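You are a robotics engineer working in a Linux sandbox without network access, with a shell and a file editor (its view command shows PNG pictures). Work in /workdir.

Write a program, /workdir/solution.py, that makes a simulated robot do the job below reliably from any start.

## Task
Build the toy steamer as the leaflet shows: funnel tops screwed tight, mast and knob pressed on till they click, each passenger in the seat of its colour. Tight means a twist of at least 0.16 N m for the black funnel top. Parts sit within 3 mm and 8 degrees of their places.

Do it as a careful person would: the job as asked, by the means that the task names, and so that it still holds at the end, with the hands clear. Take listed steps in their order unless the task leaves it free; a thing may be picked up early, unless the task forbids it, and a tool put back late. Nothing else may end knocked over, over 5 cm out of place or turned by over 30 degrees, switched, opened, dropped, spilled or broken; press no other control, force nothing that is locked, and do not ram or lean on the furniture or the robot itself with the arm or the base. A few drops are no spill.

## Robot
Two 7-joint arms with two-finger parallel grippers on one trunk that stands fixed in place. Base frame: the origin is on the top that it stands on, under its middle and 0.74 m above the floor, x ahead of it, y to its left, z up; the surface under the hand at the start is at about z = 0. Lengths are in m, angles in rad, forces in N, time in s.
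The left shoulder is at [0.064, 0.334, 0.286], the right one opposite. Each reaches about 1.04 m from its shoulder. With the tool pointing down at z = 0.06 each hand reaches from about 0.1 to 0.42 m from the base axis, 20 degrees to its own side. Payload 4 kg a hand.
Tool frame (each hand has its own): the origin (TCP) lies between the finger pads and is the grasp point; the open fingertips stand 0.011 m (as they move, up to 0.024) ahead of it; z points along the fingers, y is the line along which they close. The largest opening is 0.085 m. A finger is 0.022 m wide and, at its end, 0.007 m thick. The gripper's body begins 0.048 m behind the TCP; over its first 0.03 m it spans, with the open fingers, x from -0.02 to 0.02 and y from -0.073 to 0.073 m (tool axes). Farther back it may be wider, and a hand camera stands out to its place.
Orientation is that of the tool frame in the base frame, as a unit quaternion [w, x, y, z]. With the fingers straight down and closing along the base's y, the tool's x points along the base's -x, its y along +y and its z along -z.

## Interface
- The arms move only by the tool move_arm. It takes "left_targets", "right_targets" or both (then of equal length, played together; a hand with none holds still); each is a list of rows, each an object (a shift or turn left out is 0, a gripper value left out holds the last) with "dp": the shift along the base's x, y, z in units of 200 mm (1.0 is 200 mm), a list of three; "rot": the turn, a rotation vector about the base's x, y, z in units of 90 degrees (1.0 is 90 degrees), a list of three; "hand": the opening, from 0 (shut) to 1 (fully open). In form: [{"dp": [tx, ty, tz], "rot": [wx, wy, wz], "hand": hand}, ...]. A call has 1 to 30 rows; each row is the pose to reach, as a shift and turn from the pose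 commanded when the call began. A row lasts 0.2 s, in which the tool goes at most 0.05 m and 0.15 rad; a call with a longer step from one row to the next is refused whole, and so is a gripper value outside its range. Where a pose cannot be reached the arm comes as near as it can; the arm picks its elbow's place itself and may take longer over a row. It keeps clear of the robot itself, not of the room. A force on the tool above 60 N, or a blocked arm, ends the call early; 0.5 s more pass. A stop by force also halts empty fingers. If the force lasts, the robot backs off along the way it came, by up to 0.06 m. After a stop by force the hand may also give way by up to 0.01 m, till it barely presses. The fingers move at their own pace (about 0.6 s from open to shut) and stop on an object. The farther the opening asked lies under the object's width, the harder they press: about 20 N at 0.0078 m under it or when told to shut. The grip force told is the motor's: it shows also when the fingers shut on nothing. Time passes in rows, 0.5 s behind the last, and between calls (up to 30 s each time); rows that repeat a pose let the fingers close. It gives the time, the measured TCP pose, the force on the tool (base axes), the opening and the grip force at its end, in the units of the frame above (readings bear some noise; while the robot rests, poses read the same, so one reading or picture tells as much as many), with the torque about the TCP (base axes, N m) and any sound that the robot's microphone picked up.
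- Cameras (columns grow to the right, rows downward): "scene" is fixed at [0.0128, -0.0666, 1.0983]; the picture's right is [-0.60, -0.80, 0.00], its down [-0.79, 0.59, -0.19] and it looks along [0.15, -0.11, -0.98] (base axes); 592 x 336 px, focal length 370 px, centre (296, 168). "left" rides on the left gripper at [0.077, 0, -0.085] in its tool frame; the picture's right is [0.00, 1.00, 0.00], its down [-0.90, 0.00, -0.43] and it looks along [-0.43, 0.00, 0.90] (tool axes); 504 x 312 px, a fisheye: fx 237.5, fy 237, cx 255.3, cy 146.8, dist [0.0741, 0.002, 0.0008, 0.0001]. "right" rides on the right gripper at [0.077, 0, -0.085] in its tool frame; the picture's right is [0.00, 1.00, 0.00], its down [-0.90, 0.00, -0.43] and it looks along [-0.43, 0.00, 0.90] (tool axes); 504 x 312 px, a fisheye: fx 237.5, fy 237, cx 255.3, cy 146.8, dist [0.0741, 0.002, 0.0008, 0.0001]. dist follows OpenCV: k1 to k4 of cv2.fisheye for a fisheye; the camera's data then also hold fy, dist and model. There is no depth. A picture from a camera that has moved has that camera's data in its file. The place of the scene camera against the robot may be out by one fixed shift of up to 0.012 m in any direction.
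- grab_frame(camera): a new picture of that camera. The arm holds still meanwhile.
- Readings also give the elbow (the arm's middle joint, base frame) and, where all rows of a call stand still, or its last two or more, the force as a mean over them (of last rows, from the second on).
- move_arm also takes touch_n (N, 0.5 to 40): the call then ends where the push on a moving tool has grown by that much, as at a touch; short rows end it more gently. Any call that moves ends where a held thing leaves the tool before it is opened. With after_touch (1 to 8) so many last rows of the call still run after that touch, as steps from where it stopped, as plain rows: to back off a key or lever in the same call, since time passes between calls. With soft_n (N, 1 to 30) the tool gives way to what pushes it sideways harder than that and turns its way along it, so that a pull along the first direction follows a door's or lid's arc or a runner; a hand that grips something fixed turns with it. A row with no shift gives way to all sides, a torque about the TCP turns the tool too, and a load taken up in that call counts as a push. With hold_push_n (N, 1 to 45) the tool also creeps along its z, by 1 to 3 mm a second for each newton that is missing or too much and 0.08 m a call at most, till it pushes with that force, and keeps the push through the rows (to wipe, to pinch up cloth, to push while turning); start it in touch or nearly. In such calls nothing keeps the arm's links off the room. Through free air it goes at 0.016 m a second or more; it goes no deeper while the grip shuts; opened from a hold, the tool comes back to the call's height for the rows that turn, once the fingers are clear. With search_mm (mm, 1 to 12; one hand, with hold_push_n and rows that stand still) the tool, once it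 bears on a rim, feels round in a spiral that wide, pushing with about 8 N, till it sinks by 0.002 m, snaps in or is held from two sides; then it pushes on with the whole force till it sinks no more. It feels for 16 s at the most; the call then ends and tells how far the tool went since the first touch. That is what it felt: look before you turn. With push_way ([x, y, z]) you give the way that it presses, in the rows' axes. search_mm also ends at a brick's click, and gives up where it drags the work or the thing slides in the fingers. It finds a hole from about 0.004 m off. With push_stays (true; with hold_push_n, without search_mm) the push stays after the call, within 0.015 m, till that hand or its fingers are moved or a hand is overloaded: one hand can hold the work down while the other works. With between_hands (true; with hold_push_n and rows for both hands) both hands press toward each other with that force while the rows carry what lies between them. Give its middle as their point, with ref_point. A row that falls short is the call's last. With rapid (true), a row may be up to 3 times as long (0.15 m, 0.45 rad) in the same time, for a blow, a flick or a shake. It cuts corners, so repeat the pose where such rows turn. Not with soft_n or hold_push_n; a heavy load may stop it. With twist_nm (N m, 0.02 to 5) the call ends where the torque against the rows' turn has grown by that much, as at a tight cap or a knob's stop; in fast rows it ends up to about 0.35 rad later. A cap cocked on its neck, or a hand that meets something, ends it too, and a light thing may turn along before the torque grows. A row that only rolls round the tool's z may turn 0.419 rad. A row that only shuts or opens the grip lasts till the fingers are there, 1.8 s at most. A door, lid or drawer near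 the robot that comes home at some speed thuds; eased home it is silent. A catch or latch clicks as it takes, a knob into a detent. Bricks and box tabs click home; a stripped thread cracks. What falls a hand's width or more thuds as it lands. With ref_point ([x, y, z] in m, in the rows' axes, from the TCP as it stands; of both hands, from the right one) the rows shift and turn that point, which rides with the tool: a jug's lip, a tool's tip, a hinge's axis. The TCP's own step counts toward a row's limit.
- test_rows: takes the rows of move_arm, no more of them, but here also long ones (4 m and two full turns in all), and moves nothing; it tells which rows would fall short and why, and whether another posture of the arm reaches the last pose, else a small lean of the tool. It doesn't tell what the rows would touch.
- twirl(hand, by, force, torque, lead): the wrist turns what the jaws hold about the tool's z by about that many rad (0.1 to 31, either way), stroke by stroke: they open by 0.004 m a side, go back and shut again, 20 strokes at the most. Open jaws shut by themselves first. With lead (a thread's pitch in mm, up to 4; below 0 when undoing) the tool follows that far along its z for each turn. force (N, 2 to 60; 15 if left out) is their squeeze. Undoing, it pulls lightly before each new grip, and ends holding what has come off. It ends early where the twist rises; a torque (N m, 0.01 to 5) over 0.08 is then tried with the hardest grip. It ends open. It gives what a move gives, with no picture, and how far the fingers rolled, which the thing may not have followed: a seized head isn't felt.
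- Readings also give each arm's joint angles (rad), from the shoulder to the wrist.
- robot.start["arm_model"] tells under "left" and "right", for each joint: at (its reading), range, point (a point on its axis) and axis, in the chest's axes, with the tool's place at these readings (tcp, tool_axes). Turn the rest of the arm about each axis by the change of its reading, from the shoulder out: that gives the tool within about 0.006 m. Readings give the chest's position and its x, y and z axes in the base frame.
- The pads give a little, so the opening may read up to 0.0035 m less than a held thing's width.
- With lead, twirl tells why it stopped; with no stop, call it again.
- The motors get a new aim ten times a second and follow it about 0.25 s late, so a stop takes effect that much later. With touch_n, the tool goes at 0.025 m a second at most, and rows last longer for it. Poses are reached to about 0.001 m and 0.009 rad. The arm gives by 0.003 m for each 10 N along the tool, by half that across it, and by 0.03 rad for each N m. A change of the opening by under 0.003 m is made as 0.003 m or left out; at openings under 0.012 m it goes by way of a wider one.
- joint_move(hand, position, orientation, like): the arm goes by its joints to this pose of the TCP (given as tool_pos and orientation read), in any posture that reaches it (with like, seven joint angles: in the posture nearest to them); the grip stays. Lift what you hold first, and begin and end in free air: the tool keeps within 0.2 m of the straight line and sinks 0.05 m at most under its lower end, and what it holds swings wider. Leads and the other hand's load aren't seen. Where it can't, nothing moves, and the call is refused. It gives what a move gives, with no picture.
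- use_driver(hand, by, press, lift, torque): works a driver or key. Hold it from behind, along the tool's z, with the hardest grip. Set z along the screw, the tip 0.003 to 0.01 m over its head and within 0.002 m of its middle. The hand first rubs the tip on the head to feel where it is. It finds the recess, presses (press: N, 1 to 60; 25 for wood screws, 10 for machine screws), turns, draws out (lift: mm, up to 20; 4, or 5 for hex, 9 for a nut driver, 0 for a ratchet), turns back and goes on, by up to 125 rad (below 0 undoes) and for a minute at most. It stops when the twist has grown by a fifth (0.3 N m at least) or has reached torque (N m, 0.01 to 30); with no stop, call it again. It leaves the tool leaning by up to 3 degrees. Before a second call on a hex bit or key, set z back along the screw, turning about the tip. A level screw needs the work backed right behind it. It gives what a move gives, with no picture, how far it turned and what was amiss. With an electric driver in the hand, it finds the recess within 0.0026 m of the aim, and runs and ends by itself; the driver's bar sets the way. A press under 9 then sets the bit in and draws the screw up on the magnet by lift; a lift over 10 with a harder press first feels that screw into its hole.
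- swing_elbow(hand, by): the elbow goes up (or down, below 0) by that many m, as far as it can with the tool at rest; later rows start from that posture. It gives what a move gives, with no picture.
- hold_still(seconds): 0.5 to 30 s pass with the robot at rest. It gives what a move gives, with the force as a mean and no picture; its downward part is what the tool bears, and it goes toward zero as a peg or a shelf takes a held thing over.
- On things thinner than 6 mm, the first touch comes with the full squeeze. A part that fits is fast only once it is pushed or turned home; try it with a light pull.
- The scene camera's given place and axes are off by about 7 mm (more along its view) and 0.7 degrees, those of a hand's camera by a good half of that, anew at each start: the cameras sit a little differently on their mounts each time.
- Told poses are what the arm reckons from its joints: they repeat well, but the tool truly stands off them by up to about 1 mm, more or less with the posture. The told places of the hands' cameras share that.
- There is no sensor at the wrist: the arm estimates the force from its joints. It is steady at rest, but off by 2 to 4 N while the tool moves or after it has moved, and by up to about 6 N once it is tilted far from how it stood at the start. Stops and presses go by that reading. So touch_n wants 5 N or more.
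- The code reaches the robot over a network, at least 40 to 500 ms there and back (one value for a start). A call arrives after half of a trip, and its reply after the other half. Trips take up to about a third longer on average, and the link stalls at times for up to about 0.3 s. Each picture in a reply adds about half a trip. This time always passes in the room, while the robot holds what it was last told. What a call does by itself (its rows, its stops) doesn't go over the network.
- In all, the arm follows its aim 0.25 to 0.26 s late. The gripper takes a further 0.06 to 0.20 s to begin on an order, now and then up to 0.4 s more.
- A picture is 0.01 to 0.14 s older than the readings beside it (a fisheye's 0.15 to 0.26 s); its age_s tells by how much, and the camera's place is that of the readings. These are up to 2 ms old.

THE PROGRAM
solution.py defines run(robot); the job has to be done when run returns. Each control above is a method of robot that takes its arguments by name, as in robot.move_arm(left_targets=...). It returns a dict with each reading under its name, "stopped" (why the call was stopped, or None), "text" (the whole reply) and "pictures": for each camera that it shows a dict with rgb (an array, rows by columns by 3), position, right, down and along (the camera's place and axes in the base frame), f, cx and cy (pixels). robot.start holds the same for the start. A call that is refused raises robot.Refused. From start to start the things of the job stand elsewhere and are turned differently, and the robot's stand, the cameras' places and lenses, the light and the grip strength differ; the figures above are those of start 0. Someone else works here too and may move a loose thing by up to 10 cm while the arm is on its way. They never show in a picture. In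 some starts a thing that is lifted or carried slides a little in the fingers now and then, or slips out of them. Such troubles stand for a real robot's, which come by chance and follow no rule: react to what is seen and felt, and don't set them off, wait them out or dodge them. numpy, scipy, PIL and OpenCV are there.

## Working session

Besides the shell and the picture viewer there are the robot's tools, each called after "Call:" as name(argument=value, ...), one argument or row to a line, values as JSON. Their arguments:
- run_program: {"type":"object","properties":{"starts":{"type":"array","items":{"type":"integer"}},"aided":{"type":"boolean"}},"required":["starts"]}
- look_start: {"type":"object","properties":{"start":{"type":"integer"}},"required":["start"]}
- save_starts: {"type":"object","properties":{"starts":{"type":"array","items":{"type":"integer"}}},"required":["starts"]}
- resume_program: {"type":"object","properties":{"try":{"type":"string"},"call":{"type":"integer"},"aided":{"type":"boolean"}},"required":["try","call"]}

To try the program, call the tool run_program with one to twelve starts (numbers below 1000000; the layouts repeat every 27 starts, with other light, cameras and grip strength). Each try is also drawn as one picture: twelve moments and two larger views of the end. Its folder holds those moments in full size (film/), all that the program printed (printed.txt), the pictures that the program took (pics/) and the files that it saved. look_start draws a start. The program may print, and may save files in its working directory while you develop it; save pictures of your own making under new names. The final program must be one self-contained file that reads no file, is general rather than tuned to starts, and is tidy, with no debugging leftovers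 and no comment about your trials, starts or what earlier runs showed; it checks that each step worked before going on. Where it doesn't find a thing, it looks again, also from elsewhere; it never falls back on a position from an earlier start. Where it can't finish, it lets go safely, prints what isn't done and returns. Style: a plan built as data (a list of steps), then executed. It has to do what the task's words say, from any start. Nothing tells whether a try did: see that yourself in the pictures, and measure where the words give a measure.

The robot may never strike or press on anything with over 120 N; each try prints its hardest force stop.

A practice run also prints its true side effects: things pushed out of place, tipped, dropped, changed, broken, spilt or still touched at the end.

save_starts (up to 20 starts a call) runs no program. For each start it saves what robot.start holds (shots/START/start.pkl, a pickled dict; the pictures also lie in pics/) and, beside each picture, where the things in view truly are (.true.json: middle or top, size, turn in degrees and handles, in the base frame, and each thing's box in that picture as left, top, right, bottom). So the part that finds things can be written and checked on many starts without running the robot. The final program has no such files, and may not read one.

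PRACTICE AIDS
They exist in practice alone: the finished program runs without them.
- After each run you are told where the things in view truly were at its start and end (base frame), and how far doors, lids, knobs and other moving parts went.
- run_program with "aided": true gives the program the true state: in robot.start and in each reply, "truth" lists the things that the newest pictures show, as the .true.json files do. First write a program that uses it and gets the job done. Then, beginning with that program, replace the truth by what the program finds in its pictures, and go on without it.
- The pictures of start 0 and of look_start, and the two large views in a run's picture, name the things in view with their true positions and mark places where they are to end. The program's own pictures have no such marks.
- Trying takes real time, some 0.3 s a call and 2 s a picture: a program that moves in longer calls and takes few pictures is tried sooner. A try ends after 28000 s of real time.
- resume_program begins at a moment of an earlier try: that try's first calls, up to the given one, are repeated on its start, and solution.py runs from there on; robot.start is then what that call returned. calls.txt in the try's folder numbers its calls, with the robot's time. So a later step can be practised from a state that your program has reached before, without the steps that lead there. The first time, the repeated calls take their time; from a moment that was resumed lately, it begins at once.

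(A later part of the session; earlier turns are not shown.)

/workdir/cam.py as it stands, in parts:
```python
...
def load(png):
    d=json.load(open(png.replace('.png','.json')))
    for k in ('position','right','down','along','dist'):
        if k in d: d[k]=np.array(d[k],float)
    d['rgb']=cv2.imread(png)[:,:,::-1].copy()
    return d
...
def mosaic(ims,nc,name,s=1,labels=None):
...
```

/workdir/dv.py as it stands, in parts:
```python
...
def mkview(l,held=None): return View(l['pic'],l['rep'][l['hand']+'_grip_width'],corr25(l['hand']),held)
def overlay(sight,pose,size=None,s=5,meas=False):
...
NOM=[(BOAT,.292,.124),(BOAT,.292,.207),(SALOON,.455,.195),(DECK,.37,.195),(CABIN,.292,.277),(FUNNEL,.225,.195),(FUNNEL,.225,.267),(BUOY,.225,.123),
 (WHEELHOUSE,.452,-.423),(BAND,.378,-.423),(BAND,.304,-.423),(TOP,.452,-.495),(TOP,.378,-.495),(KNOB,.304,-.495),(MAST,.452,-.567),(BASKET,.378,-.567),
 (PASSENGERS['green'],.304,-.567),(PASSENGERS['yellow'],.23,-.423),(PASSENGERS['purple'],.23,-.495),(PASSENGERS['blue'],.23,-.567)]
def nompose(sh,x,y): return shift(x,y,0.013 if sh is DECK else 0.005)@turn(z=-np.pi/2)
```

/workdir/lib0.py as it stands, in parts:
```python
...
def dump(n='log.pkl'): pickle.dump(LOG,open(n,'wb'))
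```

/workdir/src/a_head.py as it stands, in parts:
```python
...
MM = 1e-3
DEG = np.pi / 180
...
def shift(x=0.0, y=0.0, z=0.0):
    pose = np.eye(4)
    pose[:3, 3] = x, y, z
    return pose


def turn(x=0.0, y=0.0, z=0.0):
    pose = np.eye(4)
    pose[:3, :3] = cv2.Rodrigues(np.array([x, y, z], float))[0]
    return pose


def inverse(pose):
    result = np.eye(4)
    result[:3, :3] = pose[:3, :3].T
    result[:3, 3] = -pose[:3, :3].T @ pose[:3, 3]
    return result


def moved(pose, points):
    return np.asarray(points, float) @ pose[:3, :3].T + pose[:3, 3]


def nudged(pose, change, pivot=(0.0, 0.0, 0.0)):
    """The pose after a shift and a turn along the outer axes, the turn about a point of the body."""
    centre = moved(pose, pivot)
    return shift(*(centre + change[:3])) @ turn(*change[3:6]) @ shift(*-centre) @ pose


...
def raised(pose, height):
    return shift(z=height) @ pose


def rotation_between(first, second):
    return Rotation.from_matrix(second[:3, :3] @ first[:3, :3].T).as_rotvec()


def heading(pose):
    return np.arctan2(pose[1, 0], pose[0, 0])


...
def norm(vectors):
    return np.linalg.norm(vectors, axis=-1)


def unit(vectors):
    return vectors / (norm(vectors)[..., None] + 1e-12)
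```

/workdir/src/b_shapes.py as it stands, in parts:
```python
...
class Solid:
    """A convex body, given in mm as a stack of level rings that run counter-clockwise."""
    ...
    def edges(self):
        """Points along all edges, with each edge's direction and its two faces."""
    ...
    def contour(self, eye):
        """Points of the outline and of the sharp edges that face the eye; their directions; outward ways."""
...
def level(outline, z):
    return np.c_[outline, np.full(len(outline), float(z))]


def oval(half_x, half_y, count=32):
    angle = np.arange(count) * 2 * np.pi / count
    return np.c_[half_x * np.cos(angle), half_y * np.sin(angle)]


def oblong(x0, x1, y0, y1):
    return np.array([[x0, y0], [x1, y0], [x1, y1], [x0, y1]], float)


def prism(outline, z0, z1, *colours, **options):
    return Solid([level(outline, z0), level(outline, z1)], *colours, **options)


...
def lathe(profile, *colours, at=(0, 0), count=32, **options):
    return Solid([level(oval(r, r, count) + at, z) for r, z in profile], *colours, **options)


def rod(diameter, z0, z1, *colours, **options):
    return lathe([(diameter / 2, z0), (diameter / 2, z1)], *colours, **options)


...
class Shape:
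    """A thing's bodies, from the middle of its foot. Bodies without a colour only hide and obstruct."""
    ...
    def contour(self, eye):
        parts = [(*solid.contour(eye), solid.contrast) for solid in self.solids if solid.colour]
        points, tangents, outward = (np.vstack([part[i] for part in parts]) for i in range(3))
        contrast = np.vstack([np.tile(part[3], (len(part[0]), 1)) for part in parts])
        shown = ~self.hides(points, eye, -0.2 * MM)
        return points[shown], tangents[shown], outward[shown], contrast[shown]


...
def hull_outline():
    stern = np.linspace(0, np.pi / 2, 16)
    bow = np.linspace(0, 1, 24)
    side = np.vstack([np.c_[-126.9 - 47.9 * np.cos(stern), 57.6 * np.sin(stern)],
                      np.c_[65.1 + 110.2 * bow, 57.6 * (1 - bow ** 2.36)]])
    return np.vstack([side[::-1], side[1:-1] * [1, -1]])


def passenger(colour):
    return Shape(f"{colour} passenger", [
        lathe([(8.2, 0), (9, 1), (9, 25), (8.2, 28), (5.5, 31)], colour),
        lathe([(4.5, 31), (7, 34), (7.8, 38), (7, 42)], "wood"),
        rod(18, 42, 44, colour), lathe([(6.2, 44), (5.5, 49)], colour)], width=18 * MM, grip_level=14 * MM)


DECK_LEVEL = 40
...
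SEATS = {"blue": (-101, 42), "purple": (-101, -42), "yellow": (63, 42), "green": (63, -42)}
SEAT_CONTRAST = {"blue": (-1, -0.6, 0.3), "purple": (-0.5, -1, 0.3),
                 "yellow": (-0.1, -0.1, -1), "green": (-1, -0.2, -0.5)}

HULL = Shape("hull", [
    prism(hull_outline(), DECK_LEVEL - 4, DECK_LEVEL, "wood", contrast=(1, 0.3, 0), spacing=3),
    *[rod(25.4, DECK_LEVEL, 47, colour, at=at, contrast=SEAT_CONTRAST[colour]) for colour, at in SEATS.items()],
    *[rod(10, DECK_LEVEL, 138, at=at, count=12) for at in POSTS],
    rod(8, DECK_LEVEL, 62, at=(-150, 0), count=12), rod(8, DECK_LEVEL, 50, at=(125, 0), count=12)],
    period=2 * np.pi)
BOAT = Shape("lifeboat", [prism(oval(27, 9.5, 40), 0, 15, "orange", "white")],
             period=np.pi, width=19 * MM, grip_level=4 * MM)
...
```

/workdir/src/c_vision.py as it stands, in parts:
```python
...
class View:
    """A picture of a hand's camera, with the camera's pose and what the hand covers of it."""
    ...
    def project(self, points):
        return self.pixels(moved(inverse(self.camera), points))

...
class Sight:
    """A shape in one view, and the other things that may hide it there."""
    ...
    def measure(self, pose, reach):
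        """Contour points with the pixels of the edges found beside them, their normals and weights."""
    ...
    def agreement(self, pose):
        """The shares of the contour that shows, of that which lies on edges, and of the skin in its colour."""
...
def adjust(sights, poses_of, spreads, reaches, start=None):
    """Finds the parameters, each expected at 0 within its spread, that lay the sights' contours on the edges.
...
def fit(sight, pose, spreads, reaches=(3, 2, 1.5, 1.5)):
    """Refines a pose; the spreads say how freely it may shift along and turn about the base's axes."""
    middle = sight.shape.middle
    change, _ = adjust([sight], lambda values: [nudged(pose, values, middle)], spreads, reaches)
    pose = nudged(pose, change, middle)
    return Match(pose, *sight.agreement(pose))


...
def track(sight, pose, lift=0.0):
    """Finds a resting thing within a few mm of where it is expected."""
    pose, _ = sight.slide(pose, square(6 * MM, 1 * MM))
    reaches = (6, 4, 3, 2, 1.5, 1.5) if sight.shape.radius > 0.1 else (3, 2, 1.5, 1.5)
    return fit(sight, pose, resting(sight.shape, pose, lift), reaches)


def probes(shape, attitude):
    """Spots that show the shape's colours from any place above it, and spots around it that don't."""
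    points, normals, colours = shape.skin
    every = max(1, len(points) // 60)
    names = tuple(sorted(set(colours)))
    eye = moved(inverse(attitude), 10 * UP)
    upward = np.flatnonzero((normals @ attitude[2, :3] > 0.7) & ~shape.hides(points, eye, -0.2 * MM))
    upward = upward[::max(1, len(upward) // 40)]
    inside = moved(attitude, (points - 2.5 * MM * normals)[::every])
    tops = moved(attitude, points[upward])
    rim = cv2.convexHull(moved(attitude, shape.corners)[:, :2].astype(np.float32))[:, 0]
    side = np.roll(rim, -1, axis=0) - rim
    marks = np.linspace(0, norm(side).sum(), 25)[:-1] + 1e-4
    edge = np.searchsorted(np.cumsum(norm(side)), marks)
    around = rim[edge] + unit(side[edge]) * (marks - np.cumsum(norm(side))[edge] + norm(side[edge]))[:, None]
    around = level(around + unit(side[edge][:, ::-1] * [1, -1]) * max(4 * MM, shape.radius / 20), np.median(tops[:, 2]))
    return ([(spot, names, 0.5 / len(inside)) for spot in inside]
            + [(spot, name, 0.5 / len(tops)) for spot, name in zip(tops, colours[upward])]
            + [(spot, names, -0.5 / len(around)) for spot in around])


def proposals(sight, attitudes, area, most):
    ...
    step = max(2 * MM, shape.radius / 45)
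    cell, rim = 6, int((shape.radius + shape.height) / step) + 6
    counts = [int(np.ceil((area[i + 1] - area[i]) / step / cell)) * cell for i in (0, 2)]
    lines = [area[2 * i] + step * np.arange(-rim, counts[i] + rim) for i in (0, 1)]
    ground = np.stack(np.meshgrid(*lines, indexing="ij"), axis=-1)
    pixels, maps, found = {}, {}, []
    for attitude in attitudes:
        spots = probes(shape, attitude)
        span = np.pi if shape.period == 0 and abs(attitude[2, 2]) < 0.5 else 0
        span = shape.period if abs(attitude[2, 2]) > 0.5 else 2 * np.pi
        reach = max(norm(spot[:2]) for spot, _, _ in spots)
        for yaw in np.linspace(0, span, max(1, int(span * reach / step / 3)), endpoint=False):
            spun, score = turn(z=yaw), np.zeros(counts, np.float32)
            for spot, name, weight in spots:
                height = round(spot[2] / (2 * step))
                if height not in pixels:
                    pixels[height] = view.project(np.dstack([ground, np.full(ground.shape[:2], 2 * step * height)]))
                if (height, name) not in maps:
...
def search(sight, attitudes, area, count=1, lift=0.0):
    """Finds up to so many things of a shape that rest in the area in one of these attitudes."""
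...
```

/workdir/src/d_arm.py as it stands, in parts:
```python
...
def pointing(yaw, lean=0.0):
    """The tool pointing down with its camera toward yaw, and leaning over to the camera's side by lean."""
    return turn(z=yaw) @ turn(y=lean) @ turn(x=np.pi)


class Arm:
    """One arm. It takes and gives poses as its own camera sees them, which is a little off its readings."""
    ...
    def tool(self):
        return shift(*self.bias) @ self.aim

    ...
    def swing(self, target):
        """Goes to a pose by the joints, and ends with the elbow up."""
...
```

```bash
cd /workdir
cat >> dv.py <<'EOF'
def loadlog(run):
    L=pickle.load(open(f'/workdir/runs/{run}/log.pkl','rb'));fs=sorted(glob.glob(f'/workdir/runs/{run}/pics/*.png'),key=lambda f:int(f.split('/')[-1].split('_')[0]))
    fs=[f for f in fs if not f.split('/')[-1].startswith('000_')];k=0
    for n,a,r in L:
        if n=='grab_frame': r['pictures'][a['camera']]['rgb']=cv2.imread(fs[k])[:,:,::-1].copy();r['file']=fs[k];k+=1
    return L
def logviews(run):
    out=[];last=None
    for n,a,r in loadlog(run):
        if n=='grab_frame':
            h=a['camera'];v=View(r['pictures'][h],last[h+'_grip_width']);v.side=h;v.truth=r.get('truth');v.rep=last;v.file=r['file'];out.append(v)
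        elif isinstance(r,dict) and 'left_tool_pos' in r: last=r
    return out
SURV=[f'012_start{s}' for s in (1,3,5,8,11,14,17,20)]
EOF
python - <<'EOF'
from dv import *
V=[logviews(r) for r in SURV]
ims=[]
for k,i in ((0,0),(1,0),(2,1),(3,1),(4,3),(5,3),(6,9),(7,10),(1,11),(3,2),(2,4),(6,15)): ims.append(V[k][i].rgb.astype(np.uint8))
mosaic(ims,3,'v/a.png')
EOF
```

```text
(no output)
```

View /workdir/v/a.png

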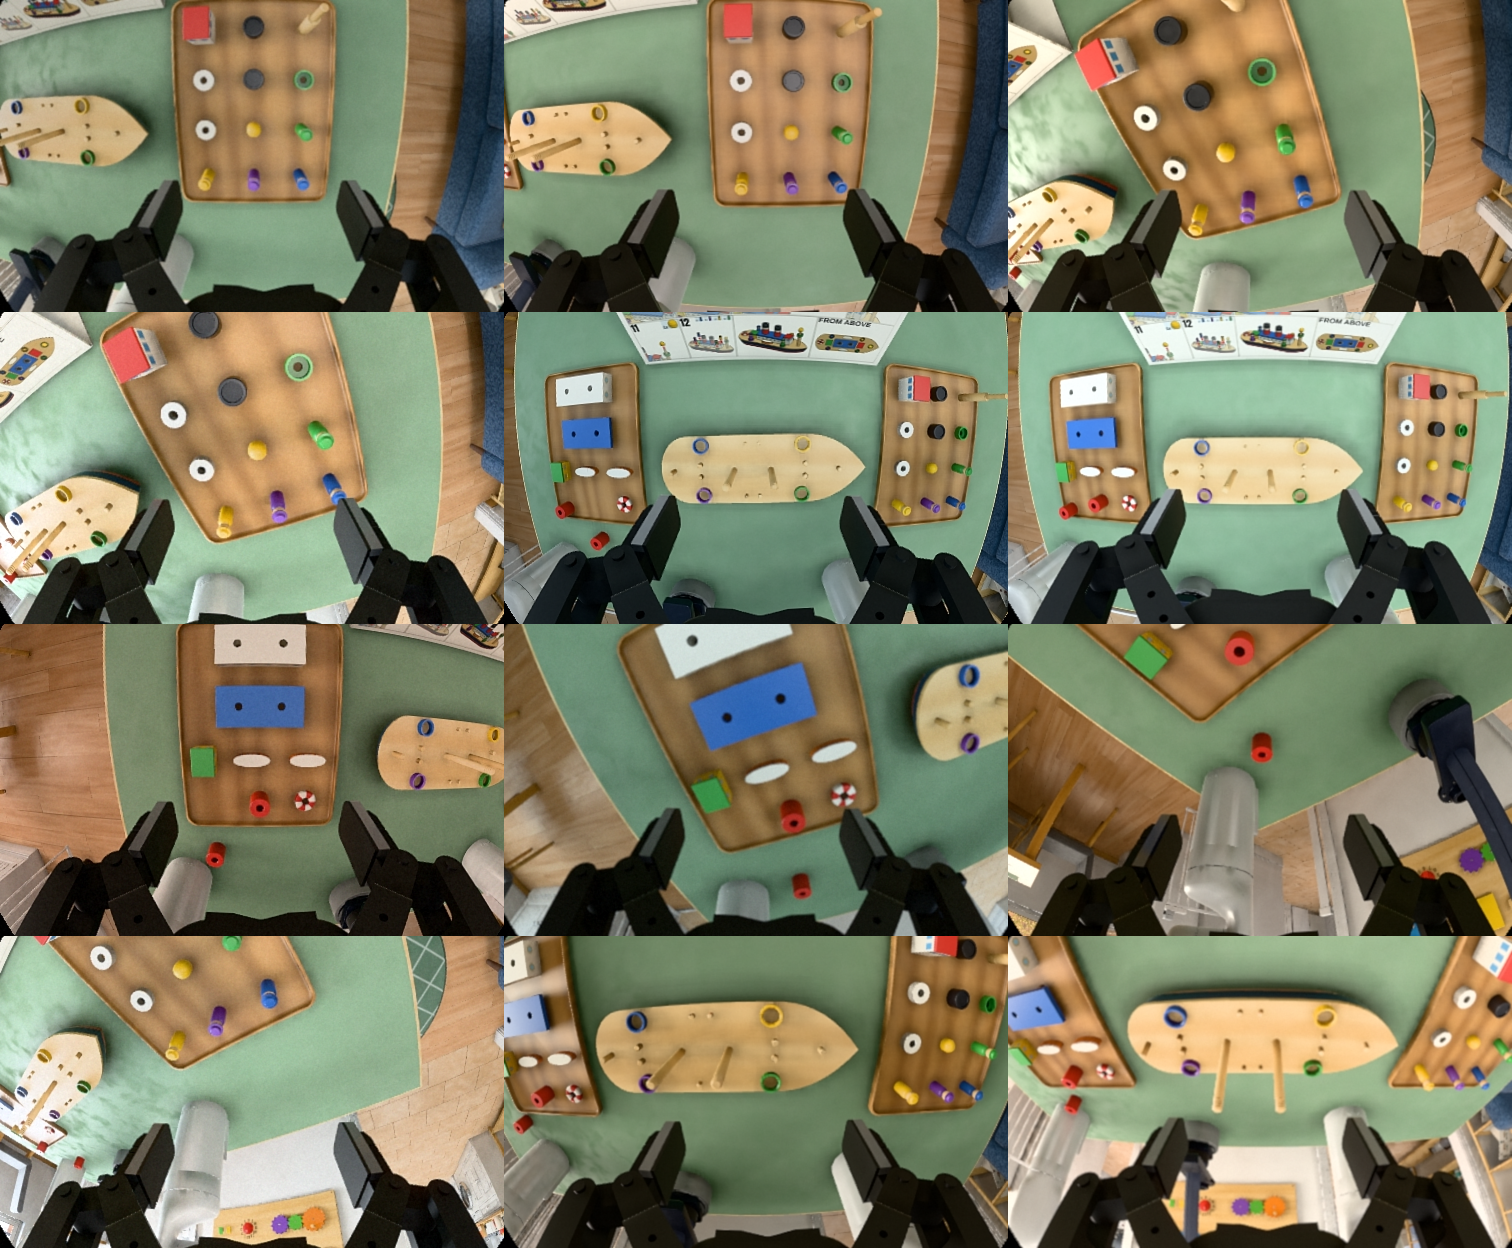

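```bash
cd /workdir; python - <<'EOF'
import re
s=open('src/b_shapes.py').read()
s=s.replace('''def passenger(colour):''','''def rounded(length, width, radius):
    corner = oval(radius, radius, 20)[:6]
    corners = [corner + [length / 2 - radius, width / 2 - radius]]
    corners.append(corners[0][::-1] * [-1, 1])
    return np.vstack([*corners, -corners[0], -corners[1]])


def passenger(colour):''')
s=s.replace('''BOAT = Shape(''','''TRAY_FLOOR, TRAY_RIM = 5, 14
TRAY = Shape("tray", [prism(rounded(320, 240, 20), TRAY_RIM - 2, TRAY_RIM, "wood", contrast=(1, -0.5, -0.7), spacing=5)],
             period=np.pi)
LEAFLET = Shape("leaflet", [Solid([level(oblong(-75, 75, -210, 210), 0), level(oblong(73, 75, -210, 210), 258)],
                                  "white", spacing=6)], period=2 * np.pi)
BOAT = Shape(''')
open('src/b_shapes.py','w').write(s)
s=open('src/c_vision.py').read()
s=s.replace("        span = np.pi if shape.period == 0 and abs(attitude[2, 2]) < 0.5 else 0\n","")
s=s.replace("(normals @ attitude[2, :3] > 0.7)","(normals @ attitude[2, :3] > 0.45)")
s=s.replace('''    rim = cv2.convexHull(moved(attitude, shape.corners)[:, :2].astype(np.float32))[:, 0]
''','''    corners = moved(attitude, shape.corners)
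    rim = cv2.convexHull(corners[:, :2].astype(np.float32))[:, 0]
    widest = corners[norm(corners[:, None, :2] - rim).min(1) < 0.1 * MM, 2]
''')
s=s.replace("np.median(tops[:, 2]))","widest.max() if shape.radius < 0.2 else widest.min())")
s+='''def calibrate(views, hull):
    """How the camera truly sits on its mount, from views of the bare hull from several sides; and the hull's pose."""
    def correction(values):
        return shift(*values[:3]) @ turn(*values[3:6])

    def poses_of(values):
        pose = nudged(hull, values[6:12])
        return [view.camera @ inverse(view.told @ correction(values)) @ shift(*wobble) @ pose
                for view, wobble in zip(views, values[12:].reshape(-1, 3))]

    spreads = [5 * MM] * 3 + [0.01] * 3 + [0.02, 0.02, 0, 0, 0, 0.1] + [0.3 * MM] * 3 * len(views)
    values, _ = adjust([Sight(view, HULL) for view in views], poses_of, spreads, (12, 9, 6, 4, 3, 2, 1.5, 1.5))
    return correction(values), nudged(hull, values[6:12])


'''
open('src/c_vision.py','w').write(s)
EOF
cat > t2.py <<'EOF'
from dv import *
CAL={}
ims=[]
for r in SURV:
    V=logviews(r);v=V[3];t=time.time();area=(0.1,0.8,-0.75,0.45)
    h=search(Sight(v,HULL),[np.eye(4)],area);t1=time.time()
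    tr=search(Sight(v,TRAY),[np.eye(4)],area,2);t2=time.time()
    lf=search(Sight(v,LEAFLET),[np.eye(4)],area);t3=time.time()
    f=lambda m:f'{m.pose[0,3]:.3f},{m.pose[1,3]:.3f},{heading(m.pose)/DEG:.0f} [{m.shown:.2f} {m.on_edges:.2f} {m.in_colour:.2f}]'
    print(r,f'{t1-t:.1f} {t2-t1:.1f} {t3-t2:.1f}',[f(m) for m in h],[f(m) for m in tr],[f(m) for m in lf])
    tru=[x for x in v.truth if 'hull' in x['name']][0]
    for side,idx in (('left',range(4,9)),('right',range(12,17))):
        vs=[V[i] for i in idx];c,p=calibrate(vs,h[0].pose);CAL[r,side]=c
        c2,p2=calibrate(vs[:4],h[0].pose)
        res=[]
        for w in vs:
            w.camera=w.told@c;m=fit(Sight(w,HULL),p,[.01,.01,0,0,0,.1]);res.append([*(m.pose-p)[:2,3]*1000,m.on_edges])
        print('   ',side,c[:3,3]*1000,rotation_between(np.eye(4),c)*1000,'d4',(c2-c)[:3,3]*1000,'hull',(p[:2,3]-tru['centre'][:2])*1000,round(heading(p)/DEG-tru['yaw'],2),'res',np.abs(res)[:,:2].max().round(2),np.array(res)[:,2])
pickle.dump(CAL,open('cal12.pkl','wb'))
EOF
python t2.py
```

```text
012_start1 1.4 0.3 0.4 ['0.313,-0.168,-93 [0.99 0.82 0.97]'] ['0.340,0.188,-180 [0.90 0.92 0.64]', '0.342,-0.496,-180 [0.92 0.73 0.50]'] []
    left [-2.16 -0.93  3.89] [-1.62 -5.59  3.39] d4 [-1.77  0.    0.16] hull [-0.65  0.18] 0.06 res 0.31 [0.85 0.81 0.84 0.86 0.84]
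    right [-2.3   1.99 -3.46] [-7.85  1.39 -2.57] d4 [-1.7  -0.4  -0.09] hull [ 0.3  -0.23] 0.12 res 0.37 [0.84 0.81 0.83 0.85 0.81]
012_start3 1.4 0.3 0.2 ['0.298,-0.197,-90 [0.96 0.90 0.94]'] ['0.339,0.147,180 [0.83 0.72 0.92]', '0.339,-0.537,-180 [1.00 0.92 0.55]'] ['0.569,-0.194,-0 [0.36 0.95 0.67]']
    left [ 0.14 -1.59  3.54] [-0.23  5.53  2.17] d4 [-0.88  0.06  0.25] hull [-0.76  0.26] -0.15 res 0.44 [0.87 0.81 0.89 0.86 0.86]
    right [-0.33 -0.77  5.35] [-5.54  0.26  4.77] d4 [-0.92 -0.34  0.16] hull [-0.34 -0.46] -0.17 res 0.3 [0.86 0.81 0.86 0.85 0.86]
012_start5 1.3 0.2 0.4 ['0.302,-0.100,-89 [0.88 0.87 0.95]'] ['0.345,-0.441,1 [0.83 0.89 0.47]', '0.339,0.240,0 [1.00 0.89 0.46]'] []
    left [-2.61  2.2  -0.01] [ 5.15  1.   15.68] d4 [-2.88  0.76 -0.55] hull [0.61 1.55] -0.4 res 0.78 [0.84 0.86 0.78 0.83 0.79]
    right [0.53 0.41 4.74] [1.44 0.82 3.95] d4 [-3.43  1.1  -0.54] hull [0.45 1.02] -0.37 res 0.49 [0.83 0.84 0.79 0.81 0.84]
012_start8 1.6 0.2 0.4 ['0.309,-0.163,-88 [0.99 0.85 0.97]'] ['0.342,0.195,0 [0.91 0.82 0.69]', '0.344,-0.488,-180 [0.92 0.84 0.58]'] ['0.572,-0.125,0 [0.35 0.68 1.00]']
    left [0.93 2.16 2.97] [3.95 2.45 8.77] d4 [-2.01 -0.06  0.02] hull [ 1.35 -0.14] -0.74 res 0.32 [0.84 0.82 0.83 0.84 0.83]
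    right [1.22 0.51 1.66] [-2.78  0.88  7.59] d4 [-1.1   0.15  0.04] hull [ 0.91 -0.05] -0.43 res 0.35 [0.86 0.83 0.84 0.85 0.81]
012_start11 1.4 0.3 0.4 ['0.311,-0.156,-89 [0.98 0.91 0.97]'] [] ['0.574,-0.101,-0 [0.35 0.65 0.79]']
    left [0.81 1.13 1.38] [-3.69 -5.23  0.63] d4 [-0.41  0.23 -0.05] hull [ 0.93 -0.54] -0.69 res 0.34 [0.87 0.85 0.82 0.88 0.86]
    right [ 3.24 -0.81  1.7 ] [-3.61  4.96  4.85] d4 [-0.94 -0.46 -0.33] hull [1.59 0.59] -0.68 res 0.59 [0.87 0.88 0.82 0.88 0.86]
012_start14 1.4 0.3 0.4 ['0.306,-0.144,-90 [0.98 0.71 0.98]'] [] ['0.573,-0.122,-0 [0.35 0.63 1.00]']
    left [ 0.87  5.63 -4.91] [0.35 3.64 3.68] d4 [-0.4   0.98  0.32] hull [-0.55  1.09] -0.32 res 0.95 [0.86 0.85 0.84 0.87 0.88]
    right [1.57 0.65 9.3 ] [10.09 -1.59  5.21] d4 [-0.52  0.24  0.11] hull [-0.92  0.64] -0.27 res 0.92 [0.85 0.83 0.83 0.87 0.85]
012_start17 1.5 0.3 0.3 ['0.315,-0.155,-90 [0.99 0.88 0.98]'] ['0.346,0.190,0 [0.91 0.91 0.79]', '0.347,-0.492,-0 [0.94 0.72 0.96]'] ['0.577,-0.147,0 [0.34 0.97 0.48]']
    left [-1.15  5.48  2.44] [-0.19 -0.52  0.36] d4 [-1.47  0.3   0.14] hull [0.16 0.31] -0.27 res 0.46 [0.85 0.85 0.8  0.85 0.87]
    right [-1.74  2.75 -2.53] [-5.43  5.27  3.46] d4 [-1.77 -0.23  0.07] hull [0.09 0.1 ] -0.75 res 0.19 [0.86 0.84 0.82 0.85 0.84]
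012_start20 1.4 0.3 0.2 ['0.300,-0.152,-90 [0.97 0.88 0.97]'] [] []
    left [-0.85  1.05 -1.83] [ 2.69 -0.7  -3.04] d4 [-1.06  0.35  0.1 ] hull [-0.9  -0.82] -0.07 res 0.63 [0.85 0.84 0.8  0.86 0.88]
    right [ 4.55  0.14 -1.16] [-2.74 -5.93  7.07] d4 [-0.73  0.67  0.16] hull [-0.34 -0.78] -0.14 res 0.23 [0.84 0.83 0.81 0.87 0.86]
```

```bash
cd /workdir; cat > t3.py <<'EOF'
from dv import *
CAL=pickle.load(open('cal12.pkl','rb'))
rows=[];seat={}
for r in SURV:
    V=logviews(r);tru=[x for x in V[3].truth if 'hull' in x['name']][0];p=shift(*tru['centre'][:2])@turn(z=tru['yaw']*DEG)
    for side,idx in (('left',range(3,9)),('right',range(12,17))):
        for k,i in enumerate(idx):
            w=V[i];w.camera=w.told@CAL[r,side];s=Sight(w,HULL);m=track(s,p)
            P,px,n,wt=s.measure(m.pose,1.5);e=((px-w.project(moved(m.pose,P)))*n).sum(1)
            J=np.stack([((w.project(moved(m.pose,P+d))-w.project(moved(m.pose,P)))*n).sum(1) for d in np.eye(3)*MM],1)
            rows.append(np.c_[P/MM,e,J,wt,np.full(len(P),i if i<12 else i-8),np.full(len(P),SURV.index(r))])
R=np.vstack(rows);R=R[(R[:,7]>0.9)&(abs(R[:,3])<1.2)]
out=R[:,2]<40.1
for k in list(SEATS.values()): out&=norm(R[:,:2]-k)>13.2
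print('outline residual px by u (rows) and view (3..8), port | starboard')
for u0 in list(range(-176,176,22)):
    print(f'{u0:5d}',' | '.join(' '.join(f'{np.mean(R[m,3]):5.2f}' if (m:=out&(R[:,0]>=u0)&(R[:,0]<u0+22)&(R[:,8]==v)&(R[:,1]*sg>0)).sum()>8 else '     ' for v in range(3,9)) for sg in (1,-1)))
for c,k in SEATS.items():
    m=(norm(R[:,:2]-k)<13.2)
    def sol(m):
        rad=unit(R[m,:2]-k);A=np.c_[R[m,4:6],(R[m,4:6]*rad).sum(1)];return np.linalg.lstsq(A,R[m,3],rcond=None)[0]
    print(c,sol(m),[sol(m&(R[:,8]==v))[:2] for v in range(3,9)])
print('mean outline by start',[round(R[out&(R[:,9]==k),3].mean(),2) for k in range(8)])
EOF
python t3.py
```

```text
outline residual px by u (rows) and view (3..8), port | starboard
 -176  0.09  0.06  0.08  0.20  0.11  0.12 |  0.19  0.08  0.10  0.17  0.02  0.19
 -154  0.03  0.04  0.12  0.14  0.43  0.11 |  0.24  0.07  0.11  0.08 -0.06  0.27
 -132 -0.04  0.01  0.02  0.01       -0.01 |  0.21  0.07  0.13  0.02 -0.16      
 -110  0.03  0.00  0.09  0.00       -0.06 |  0.42  0.11  0.01  0.05 -0.17      
  -88  0.08  0.06  0.07  0.04        0.01 |  0.04  0.00  0.07  0.04 -0.08      
  -66  0.16  0.09  0.11  0.08       -0.04 |  0.12  0.11  0.09  0.11 -0.15      
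  -44  0.10  0.07  0.10  0.09       -0.03 |  0.17  0.10  0.11  0.11 -0.06      
  -22  0.07  0.06  0.04  0.10        0.01 |  0.15  0.08  0.05  0.08  0.04      
    0  0.05  0.09  0.11  0.10        0.03 |  0.14  0.08  0.09  0.12 -0.02      
   22  0.03  0.07  0.08  0.14        0.08 |  0.13  0.06  0.07  0.12 -0.03      
   44 -0.04 -0.05 -0.03 -0.01        0.11 |  0.15  0.08 -0.04  0.07  0.06      
   66 -0.02 -0.06  0.02 -0.01        0.01 |  0.17  0.11  0.03  0.01 -0.02      
   88 -0.00 -0.01 -0.01  0.03       -0.04 |  0.04  0.01 -0.02 -0.02 -0.04 -0.03
  110 -0.06 -0.08 -0.07 -0.03  0.05 -0.02 | -0.03 -0.03 -0.09 -0.08 -0.04 -0.05
  132 -0.10 -0.09 -0.29 -0.09 -0.14 -0.04 | -0.05 -0.07 -0.31 -0.14 -0.02 -0.07
  154 -0.13 -0.13 -0.39 -0.14 -0.12 -0.05 | -0.02  0.02 -0.36 -0.14  0.03 -0.07
blue [ 0.17 -0.08 -0.01] [array([ 0.37, -0.05]), array([ 0.09, -0.16]), array([0.06, 0.1 ]), array([ 0.26, -0.05]), array([-0.21, -0.72]), array([0.13, 0.43])]
purple [ 0.25 -0.01 -0.16] [array([0.49, 0.5 ]), array([0.3 , 0.16]), array([ 0.51, -0.04]), array([0.44, 0.02]), array([-0.05, -0.46]), array([0.22, 0.18])]
yellow [ 0.3  -0.06 -0.29] [array([-0.48,  0.69]), array([-0.14,  1.01]), array([-0.03, -1.13]), array([-1.06, -1.02]), array([0.38, 0.39]), array([ 0.26, -0.67])]
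green [ 0.25  0.08 -0.31] [array([-0.2 ,  0.73]), array([0.22, 0.38]), array([0.04, 0.24]), array([0.18, 0.05]), array([ 0.31, -0.12]), array([ 0.51, -0.05])]
mean outline by start [np.float64(0.01), np.float64(0.04), np.float64(0.01), np.float64(0.03), np.float64(0.01), np.float64(0.06), np.float64(0.04), np.float64(0.06)]
```

```bash
cd /workdir; python - <<'EOF'
s=open('src/b_shapes.py').read()
s=s.replace("-126.9 - 47.9","-127.2 - 47.9").replace("65.1 + 110.2","64.8 + 110.2")
s=s.replace('''SEAT_CONTRAST = {"blue": (-1, -0.6, 0.3), "purple": (-0.5, -1, 0.3),
                 "yellow": (-0.1, -0.1, -1), "green": (-1, -0.2, -0.5)}''','''SEAT_CONTRAST = {"blue": (-1, -0.6, 0.3), "purple": (-0.5, -1, 0.3), "green": (-1, -0.2, -0.5)}''')
s=s.replace('''    *[rod(25.4, DECK_LEVEL, 47, colour, at=at, contrast=SEAT_CONTRAST[colour]) for colour, at in SEATS.items()],
''','''    *[rod(25.2, DECK_LEVEL, 47, colour, at=SEATS[colour], contrast=way) for colour, way in SEAT_CONTRAST.items()],
    rod(25.2, DECK_LEVEL, 47, at=SEATS["yellow"]),
''')
open('src/b_shapes.py','w').write(s)
EOF
cat > t2.py <<'EOF'
from dv import *
CAL={}
for r in SURV:
    V=logviews(r);v=V[3]
    tru=[x for x in v.truth if 'hull' in x['name']][0];p0=shift(*tru['centre'][:2])@turn(z=tru['yaw']*DEG)
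    for side,idx in (('left',range(4,9)),('right',range(12,17))):
        vs=[V[i] for i in idx];c,p=calibrate(vs,p0);CAL[r,side]=c
        c2,p2=calibrate(vs[:4],p0);c3=c
        if side=='left': c3,_=calibrate(vs+[V[3],V[9]],p0);CAL[r,side]=c3
        else: c3,_=calibrate(vs+[V[0]],p0);CAL[r,side]=c3
        res=[]
        for w in vs:
            w.camera=w.told@c;m=fit(Sight(w,HULL),p,[.01,.01,0,0,0,.1]);res.append([*(m.pose-p)[:2,3]*1000,m.on_edges])
        print(r[4:],side,c[:3,3]*1000,'d4',(c2-c)[:3,3]*1000,'d7',(c3-c)[:3,3]*1000,'res',np.abs(res)[:,:2].max().round(2))
pickle.dump(CAL,open('cal12.pkl','wb'))
EOF
python t2.py
```

```text
start1 left [-2.1  -1.02  3.9 ] d4 [-0.78  0.07  0.07] d7 [0.09 0.02 0.06] res 0.27
start1 right [-2.05  2.06 -3.42] d4 [-0.92 -0.27 -0.13] d7 [-0.1   0.18 -0.02] res 0.36
start3 left [ 0.09 -1.41  3.59] d4 [-0.21  0.16  0.17] d7 [0.14 0.04 0.06] res 0.5
start3 right [-0.19 -0.52  5.38] d4 [-0.37 -0.27  0.13] d7 [-0.36  0.01  0.02] res 0.26
start5 left [-1.05  1.34  0.05] d4 [-1.94  0.78 -0.25] d7 [-1.13  0.03  0.07] res 0.78
start5 right [0.77 0.04 4.73] d4 [-1.65  0.49 -0.32] d7 [-1.23  0.05  0.02] res 0.38
start8 left [1.02 2.06 2.96] d4 [-0.73 -0.18 -0.09] d7 [-0.21  0.23  0.09] res 0.27
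start8 right [1.57 0.31 1.66] d4 [-0.34 -0.03 -0.07] d7 [ 0.47  0.07 -0.05] res 0.33
start11 left [0.87 1.13 1.44] d4 [ 0.09  0.09 -0.1 ] d7 [-0.05  0.13  0.03] res 0.3
start11 right [ 3.36 -0.24  1.81] d4 [-0.34 -0.51 -0.29] d7 [-0.35  0.31  0.01] res 0.34
start14 left [ 1.36  4.92 -4.94] d4 [0.3  0.61 0.25] d7 [-0.17  0.07 -0.  ] res 0.83
start14 right [1.95 0.18 9.31] d4 [ 0.03 -0.12  0.02] d7 [-0.63 -0.16 -0.07] res 0.53
start17 left [-0.73  5.06  2.4 ] d4 [-0.55  0.05  0.02] d7 [0.5  0.05 0.08] res 0.35
start17 right [-1.03  2.34 -2.54] d4 [-1.28 -0.34  0.06] d7 [-0.28  0.22 -0.06] res 0.15
start20 left [-0.49  0.86 -1.8 ] d4 [0.   0.12 0.08] d7 [0.4  0.43 0.09] res 0.66
start20 right [ 4.57 -0.03 -1.11] d4 [0.12 0.23 0.09] d7 [-0.69  0.18  0.03] res 0.23
```

```bash
cd /workdir; cat > t4.py <<'EOF'
from dv import *
import pickle
A=pickle.load(open('runs/005_start25/log.pkl','rb'));B=pickle.load(open('runs/010_start25/log.pkl','rb'))
T={l['tag']:l for l in B}
ims=[]
for k,vs in [(7,(A[18],A[21],T['pre_buoy'],T['hand_buoy'])),(15,(A[26],A[30],T['pre_basket'],T['hand_basket'])),(13,(A[26],A[30],T['pre_knob'],T['hand_knob'])),(12,(A[26],A[30],T['pre_top'],T['hand_top'])),(16,(A[26],A[28])),(14,(A[30],T['pre_mast']))]:
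    sh,x,y=NOM[k]
    for l in vs:
        v=mkview(l);hand=l['tag'].startswith('hand');s=Sight(v,sh,in_hand=hand)
        off=(v.tool[:3,3]-l['rep'][l['hand']+'_tool_pos'])
        p=shift(*off)@raised(nompose(sh,x,y),0.02*hand)
        m=fit(s,p,[.001,.001,0,0,0,0])
        print(sh.name,l['tag'],(m.pose-p)[:2,3]*1000,np.array([m.shown,m.on_edges,m.in_colour]))
        ims.append(overlay(s,m.pose,s=None))
mosaic(ims,5,'v/a.png')
EOF
python t4.py
```

```text
lifebuoy lclose [-0.16  1.25] [1.   0.69 0.99]
lifebuoy lside [ 0.5  -0.49] [1.   0.6  0.99]
lifebuoy pre_buoy [ 0.19 -1.09] [1.   0.56 0.98]
lifebuoy hand_buoy [ 0.24 -0.88] [1.   0.45 0.92]
basket rclose [ 0.24 -0.31] [1.   0.94 0.12]
basket rside [0.06 0.47] [1.   0.59 0.77]
basket pre_basket [0.17 0.62] [1.   0.98 0.88]
basket hand_basket [-0.01  1.46] [1.   0.67 0.74]
knob rclose [-0.17  0.6 ] [1.   0.95 0.78]
knob rside [-0.07  0.61] [1.   0.99 0.78]
knob pre_knob [ 0.25 -0.67] [1.   0.72 1.  ]
knob hand_knob [ 0.69 -0.29] [1.   0.49 0.94]
funnel top rclose [ 0.23 -0.01] [1.   1.   0.96]
funnel top rside [0.01 1.93] [1.   0.81 0.32]
funnel top pre_top [-0.18  0.62] [1.   0.87 0.93]
funnel top hand_top [-0.63  0.2 ] [1.   0.66 1.  ]
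green passenger rclose [-0.33 -0.05] [1.   0.83 0.81]
green passenger rside [0.61 1.16] [1.   0.81 0.68]
mast rside [0.59 1.08] [1.   0.85 0.92]
mast pre_mast [0.19 0.38] [1.   0.72 1.  ]
```

View /workdir/v/a.png

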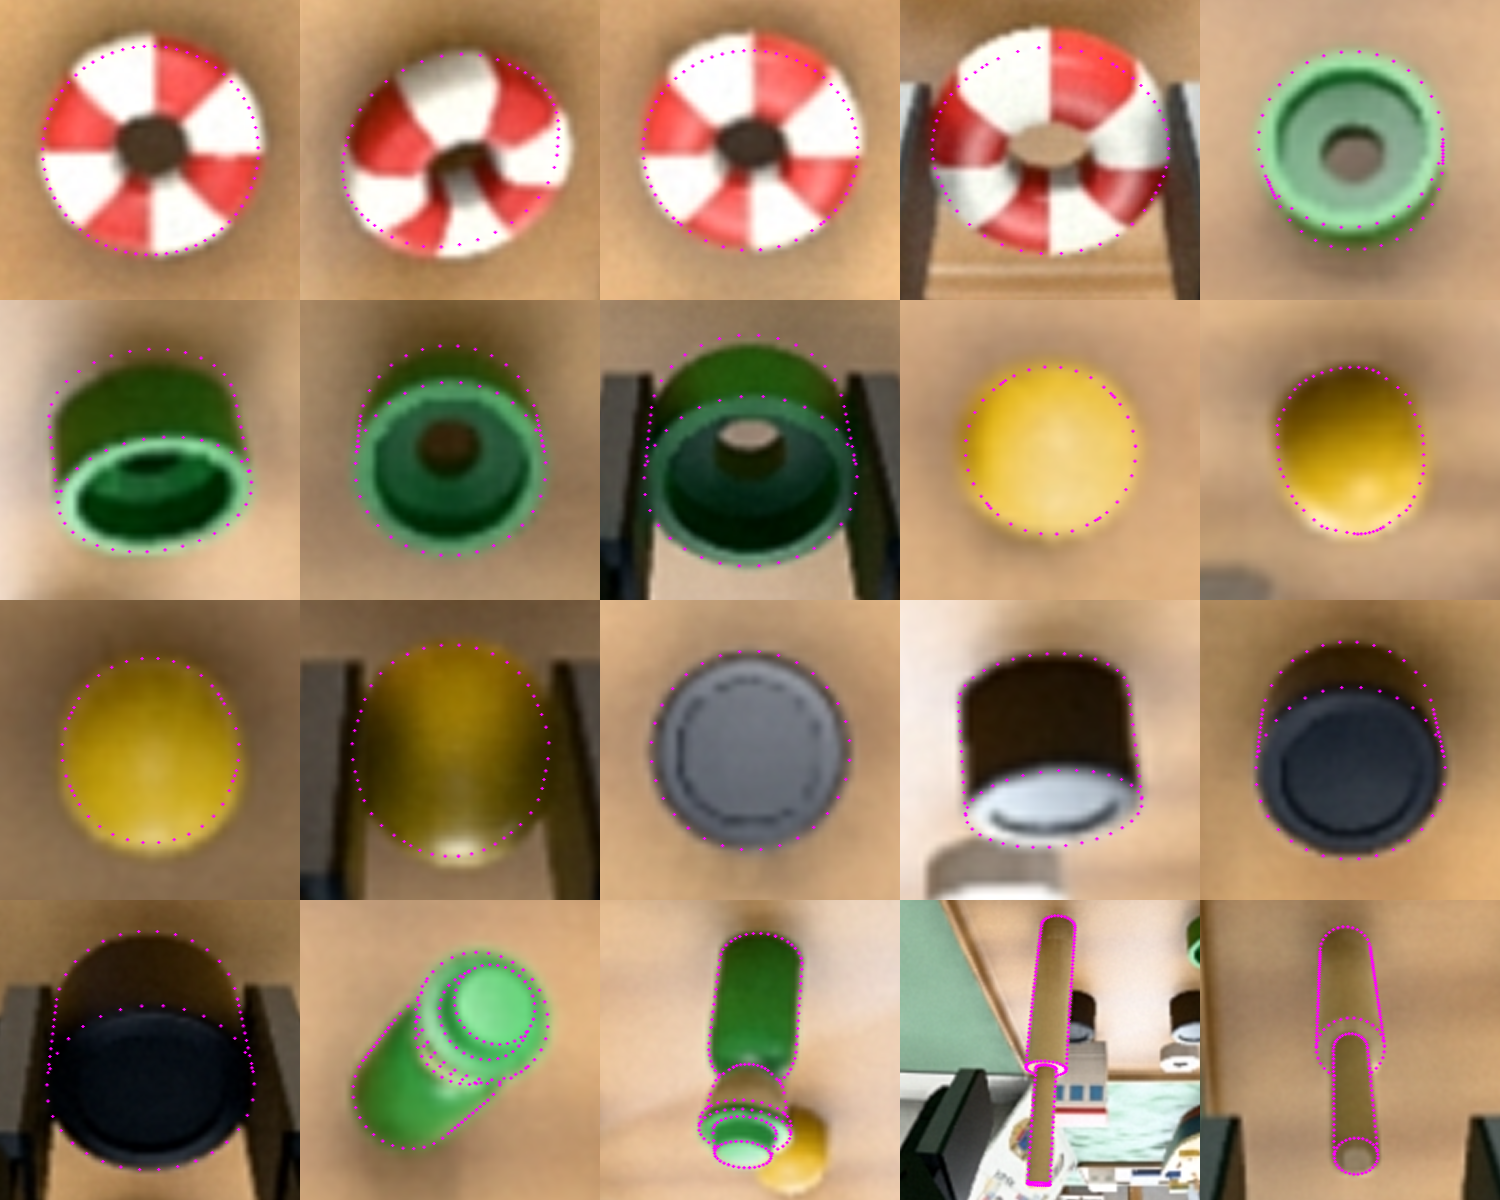

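```bash
cd /workdir; cat > t5.py <<'EOF'
from dv import *
from scipy.optimize import least_squares
A=pickle.load(open('runs/005_start25/log.pkl','rb'));B=pickle.load(open('runs/010_start25/log.pkl','rb'));C=pickle.load(open('runs/011_start25/log.pkl','rb'));D=pickle.load(open('runs/006_start25/log.pkl','rb'))
T={l['tag']:l for l in D+B+C}
def superp(r,h,rc,n=7):
    a=np.linspace(-np.pi/2,np.pi/2,n+2);return [(r-rc+rc*np.cos(x),h/2+h/2*np.sin(x)) for x in a]
def arc(r,zc,h,n=5): return [(r*np.cos(x),zc+(h-zc)*np.sin(x)) for x in np.linspace(0,1.35,n)]
models={
 'buoy':(7,[17,13,5],lambda p:[lathe(superp(*p),'striped')],[A[18],A[21],A[19],A[20],T['pre_buoy'],T['hand_buoy']]),
 'basket':(15,[12.8,13.7,16],lambda p:[lathe([(p[0],0),(p[1],p[2])],'green')],[A[26],A[30],A[25],A[27],A[29],T['pre_basket'],T['hand_basket']]),
 'knob':(13,[7,10.7,11,22],lambda p:[lathe([(p[0],0),((p[0]+p[1])/2+(p[1]-p[0])*.25,p[2]/2)]+arc(p[1],p[2],p[3]),'yellow')],[A[26],A[30],A[25],A[27],A[29],A[28],T['pre_knob'],T['hand_knob']]),
 'top':(12,[15,14.7,21],lambda p:[lathe([(p[0],0),(p[1],p[2])],'black')],[A[26],A[30],A[25],A[27],A[29],T['pre_top'],T['hand_top']]),
 'band':(10,[15,15,12],lambda p:[lathe([(p[0],0),(p[1],p[2])],'white')],[A[26],A[30],A[25],A[27],A[29],T['pre_band'],T['hand_band']]),
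 'funnel':(6,[15,15,34],lambda p:[lathe([(p[0],0),(p[1],p[2])],'red')],[A[i] for i in range(14,22)]+[T['pre_funnel'],T['hand_funnel']]),
 'mast':(14,[8,72,4,117],lambda p:[rod(2*p[0],0,p[1],'wood'),rod(2*p[2],p[1],p[3],'wood')],[A[26],A[30],A[23],A[27],A[29],T['pre_mast'],T['hand_mast']]),
 'boat':(1,[27,9.5,27,9.5,15],lambda p:[Solid([level(oval(p[0],p[1],40),0),level(oval(p[2],p[3],40),p[4])],'orange','white')],[A[i] for i in range(14,22)]+[T['pre_boat'],T['hand_boat']]),
 'blue':(19,[9,26,7.8,38,9,43,5.8,49],lambda p:[lathe([(p[0]-.8,0),(p[0],1),(p[0],p[1]),(p[0]-1,p[1]+3),(5.5,p[1]+5.5)],'blue'),lathe([(4.5,p[3]-7),(p[2]-.8,p[3]-4),(p[2],p[3]),(p[2]-.8,p[3]+4)],'wood'),rod(2*p[4],p[5]-1,p[5]+1,'blue'),lathe([(p[6]+.4,p[5]+1),(p[6]-.3,p[7])],'blue')],[A[i] for i in range(22,31)]+[T['pre_blue'],T['hand_blue']]),
}
ims=[]
for name,(k,p,make,ls) in models.items():
    _,x,y=NOM[k];p=np.array(p,float);items=[]
    for l in ls:
        v=mkview(l);hand=l['tag'].startswith('hand');off=(v.tool[:3,3]-l['rep'][l['hand']+'_tool_pos'])
        P=shift(*off)@raised(nompose(None,x,y),0.02*hand)
        if Sight(v,Shape('x',make(p)),in_hand=hand).contour(P)[4]>0.7: items.append((v,hand,P))
    nu=np.zeros((len(items),3));p0=p.copy()
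    for reach in (4,3,2.5,2,2,1.5,1.5):
        sh=Shape('x',make(p));M=[]
        for (v,hand,P),d in zip(items,nu):
            s=Sight(v,sh,in_hand=hand);Q=shift(*d*MM)@P;pts,px,n,w=s.measure(Q,reach)
            allp=np.vstack([so.edges[0] for so in sh.solids]);idx=norm(pts[:,None]-allp[None]).argmin(1)
            M.append((pts,px,n,w,idx))
        dP=[]
        for j in range(len(p)):
            q=p.copy();q[j]+=1e-3;s2=make(q);a2=np.vstack([so.edges[0] for so in s2]);dP.append((a2-allp)/1e-3 if a2.shape==allp.shape else allp*0)
        dP=np.array(dP)
        def res(z):
            dp=z[:len(p)];N=z[len(p):].reshape(-1,3);out=[(p+dp-p0)/3,N.ravel()/0.4]
            for (v,hand,P),d,(pts,px,n,w,idx) in zip(items,N,M):
                X=pts+np.tensordot(dp,dP[:,idx],1);e=((v.project(moved(P,X)+d*MM)-px)*n).sum(1);out.append(np.sqrt(w)*e/0.6)
            return np.concatenate(out)
        z=least_squares(res,np.r_[np.zeros(len(p)),nu.ravel()],loss='cauchy',f_scale=reach/2,diff_step=None).x;p=p+z[:len(p)];nu=z[len(p):].reshape(-1,3)
    sh=Shape('x',make(p))
    print(name,p,len(items),'nuis',nu[-2:].ravel(),'edges',np.array([Sight(v,sh,in_hand=h).agreement(shift(*d*MM)@P)[1] for (v,h,P),d in zip(items,nu)]))
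    for (v,h,P),d in list(zip(items,nu))[-2:]: ims.append(overlay(Sight(v,sh,in_hand=h),shift(*d*MM)@P,s=None))
mosaic(ims,6,'v/a.png',0.85)
EOF
python t5.py
```

```text
buoy [16.69  9.9   1.46] 5 nuis [0.38 1.04 1.8  0.2  0.48 0.08] edges [0.89 0.92 0.84 0.85 0.84]
basket [13.57 12.97 12.04] 7 nuis [ 0.25  0.64  0.05 -0.23  0.82  2.94] edges [0.86 0.82 0.86 0.89 0.82 0.85 0.76]
knob [ 8.79 10.95 10.05 21.98] 8 nuis [ 0.21 -0.17  0.1   0.04  0.07  0.51] edges [1.   0.98 0.99 1.   0.79 0.69 1.   0.63]
top [14.94 14.56 21.8 ] 7 nuis [-0.3   0.74  0.1  -1.12  0.19  0.15] edges [0.94 0.83 0.96 0.97 0.79 0.91 0.66]
band [14.18 15.19 12.76] 6 nuis [ 0.29  0.34 -0.09 -0.4   0.74  0.08] edges [0.97 0.95 0.88 0.87 0.96 0.61]
funnel [14.51 14.86 33.51] 10 nuis [ 1.37  0.12  2.06  0.49 -0.37  0.04] edges [0.9  0.88 0.95 0.97 0.93 0.97 0.89 0.81 0.94 0.69]
mast [  7.98  72.24   4.5  116.49] 6 nuis [ 0.22  1.38 -1.76  0.3   0.51  0.04] edges [0.8  0.84 0.88 0.82 0.76 0.79]
boat [26.75  9.37 27.42  9.73 14.73] 9 nuis [-0.73 -0.3  -0.18 -0.57 -0.04 -0.19] edges [0.96 0.93 0.94 0.94 0.94 0.96 0.94 0.96 0.84]
blue [ 8.71 26.    8.02 39.03  8.88 43.84  5.73 49.14] 10 nuis [ 0.14  0.29  0.   -0.06  0.56  0.13] edges [0.88 0.85 0.87 0.88 0.88 0.89 0.87 0.81 0.82 0.7 ]
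```

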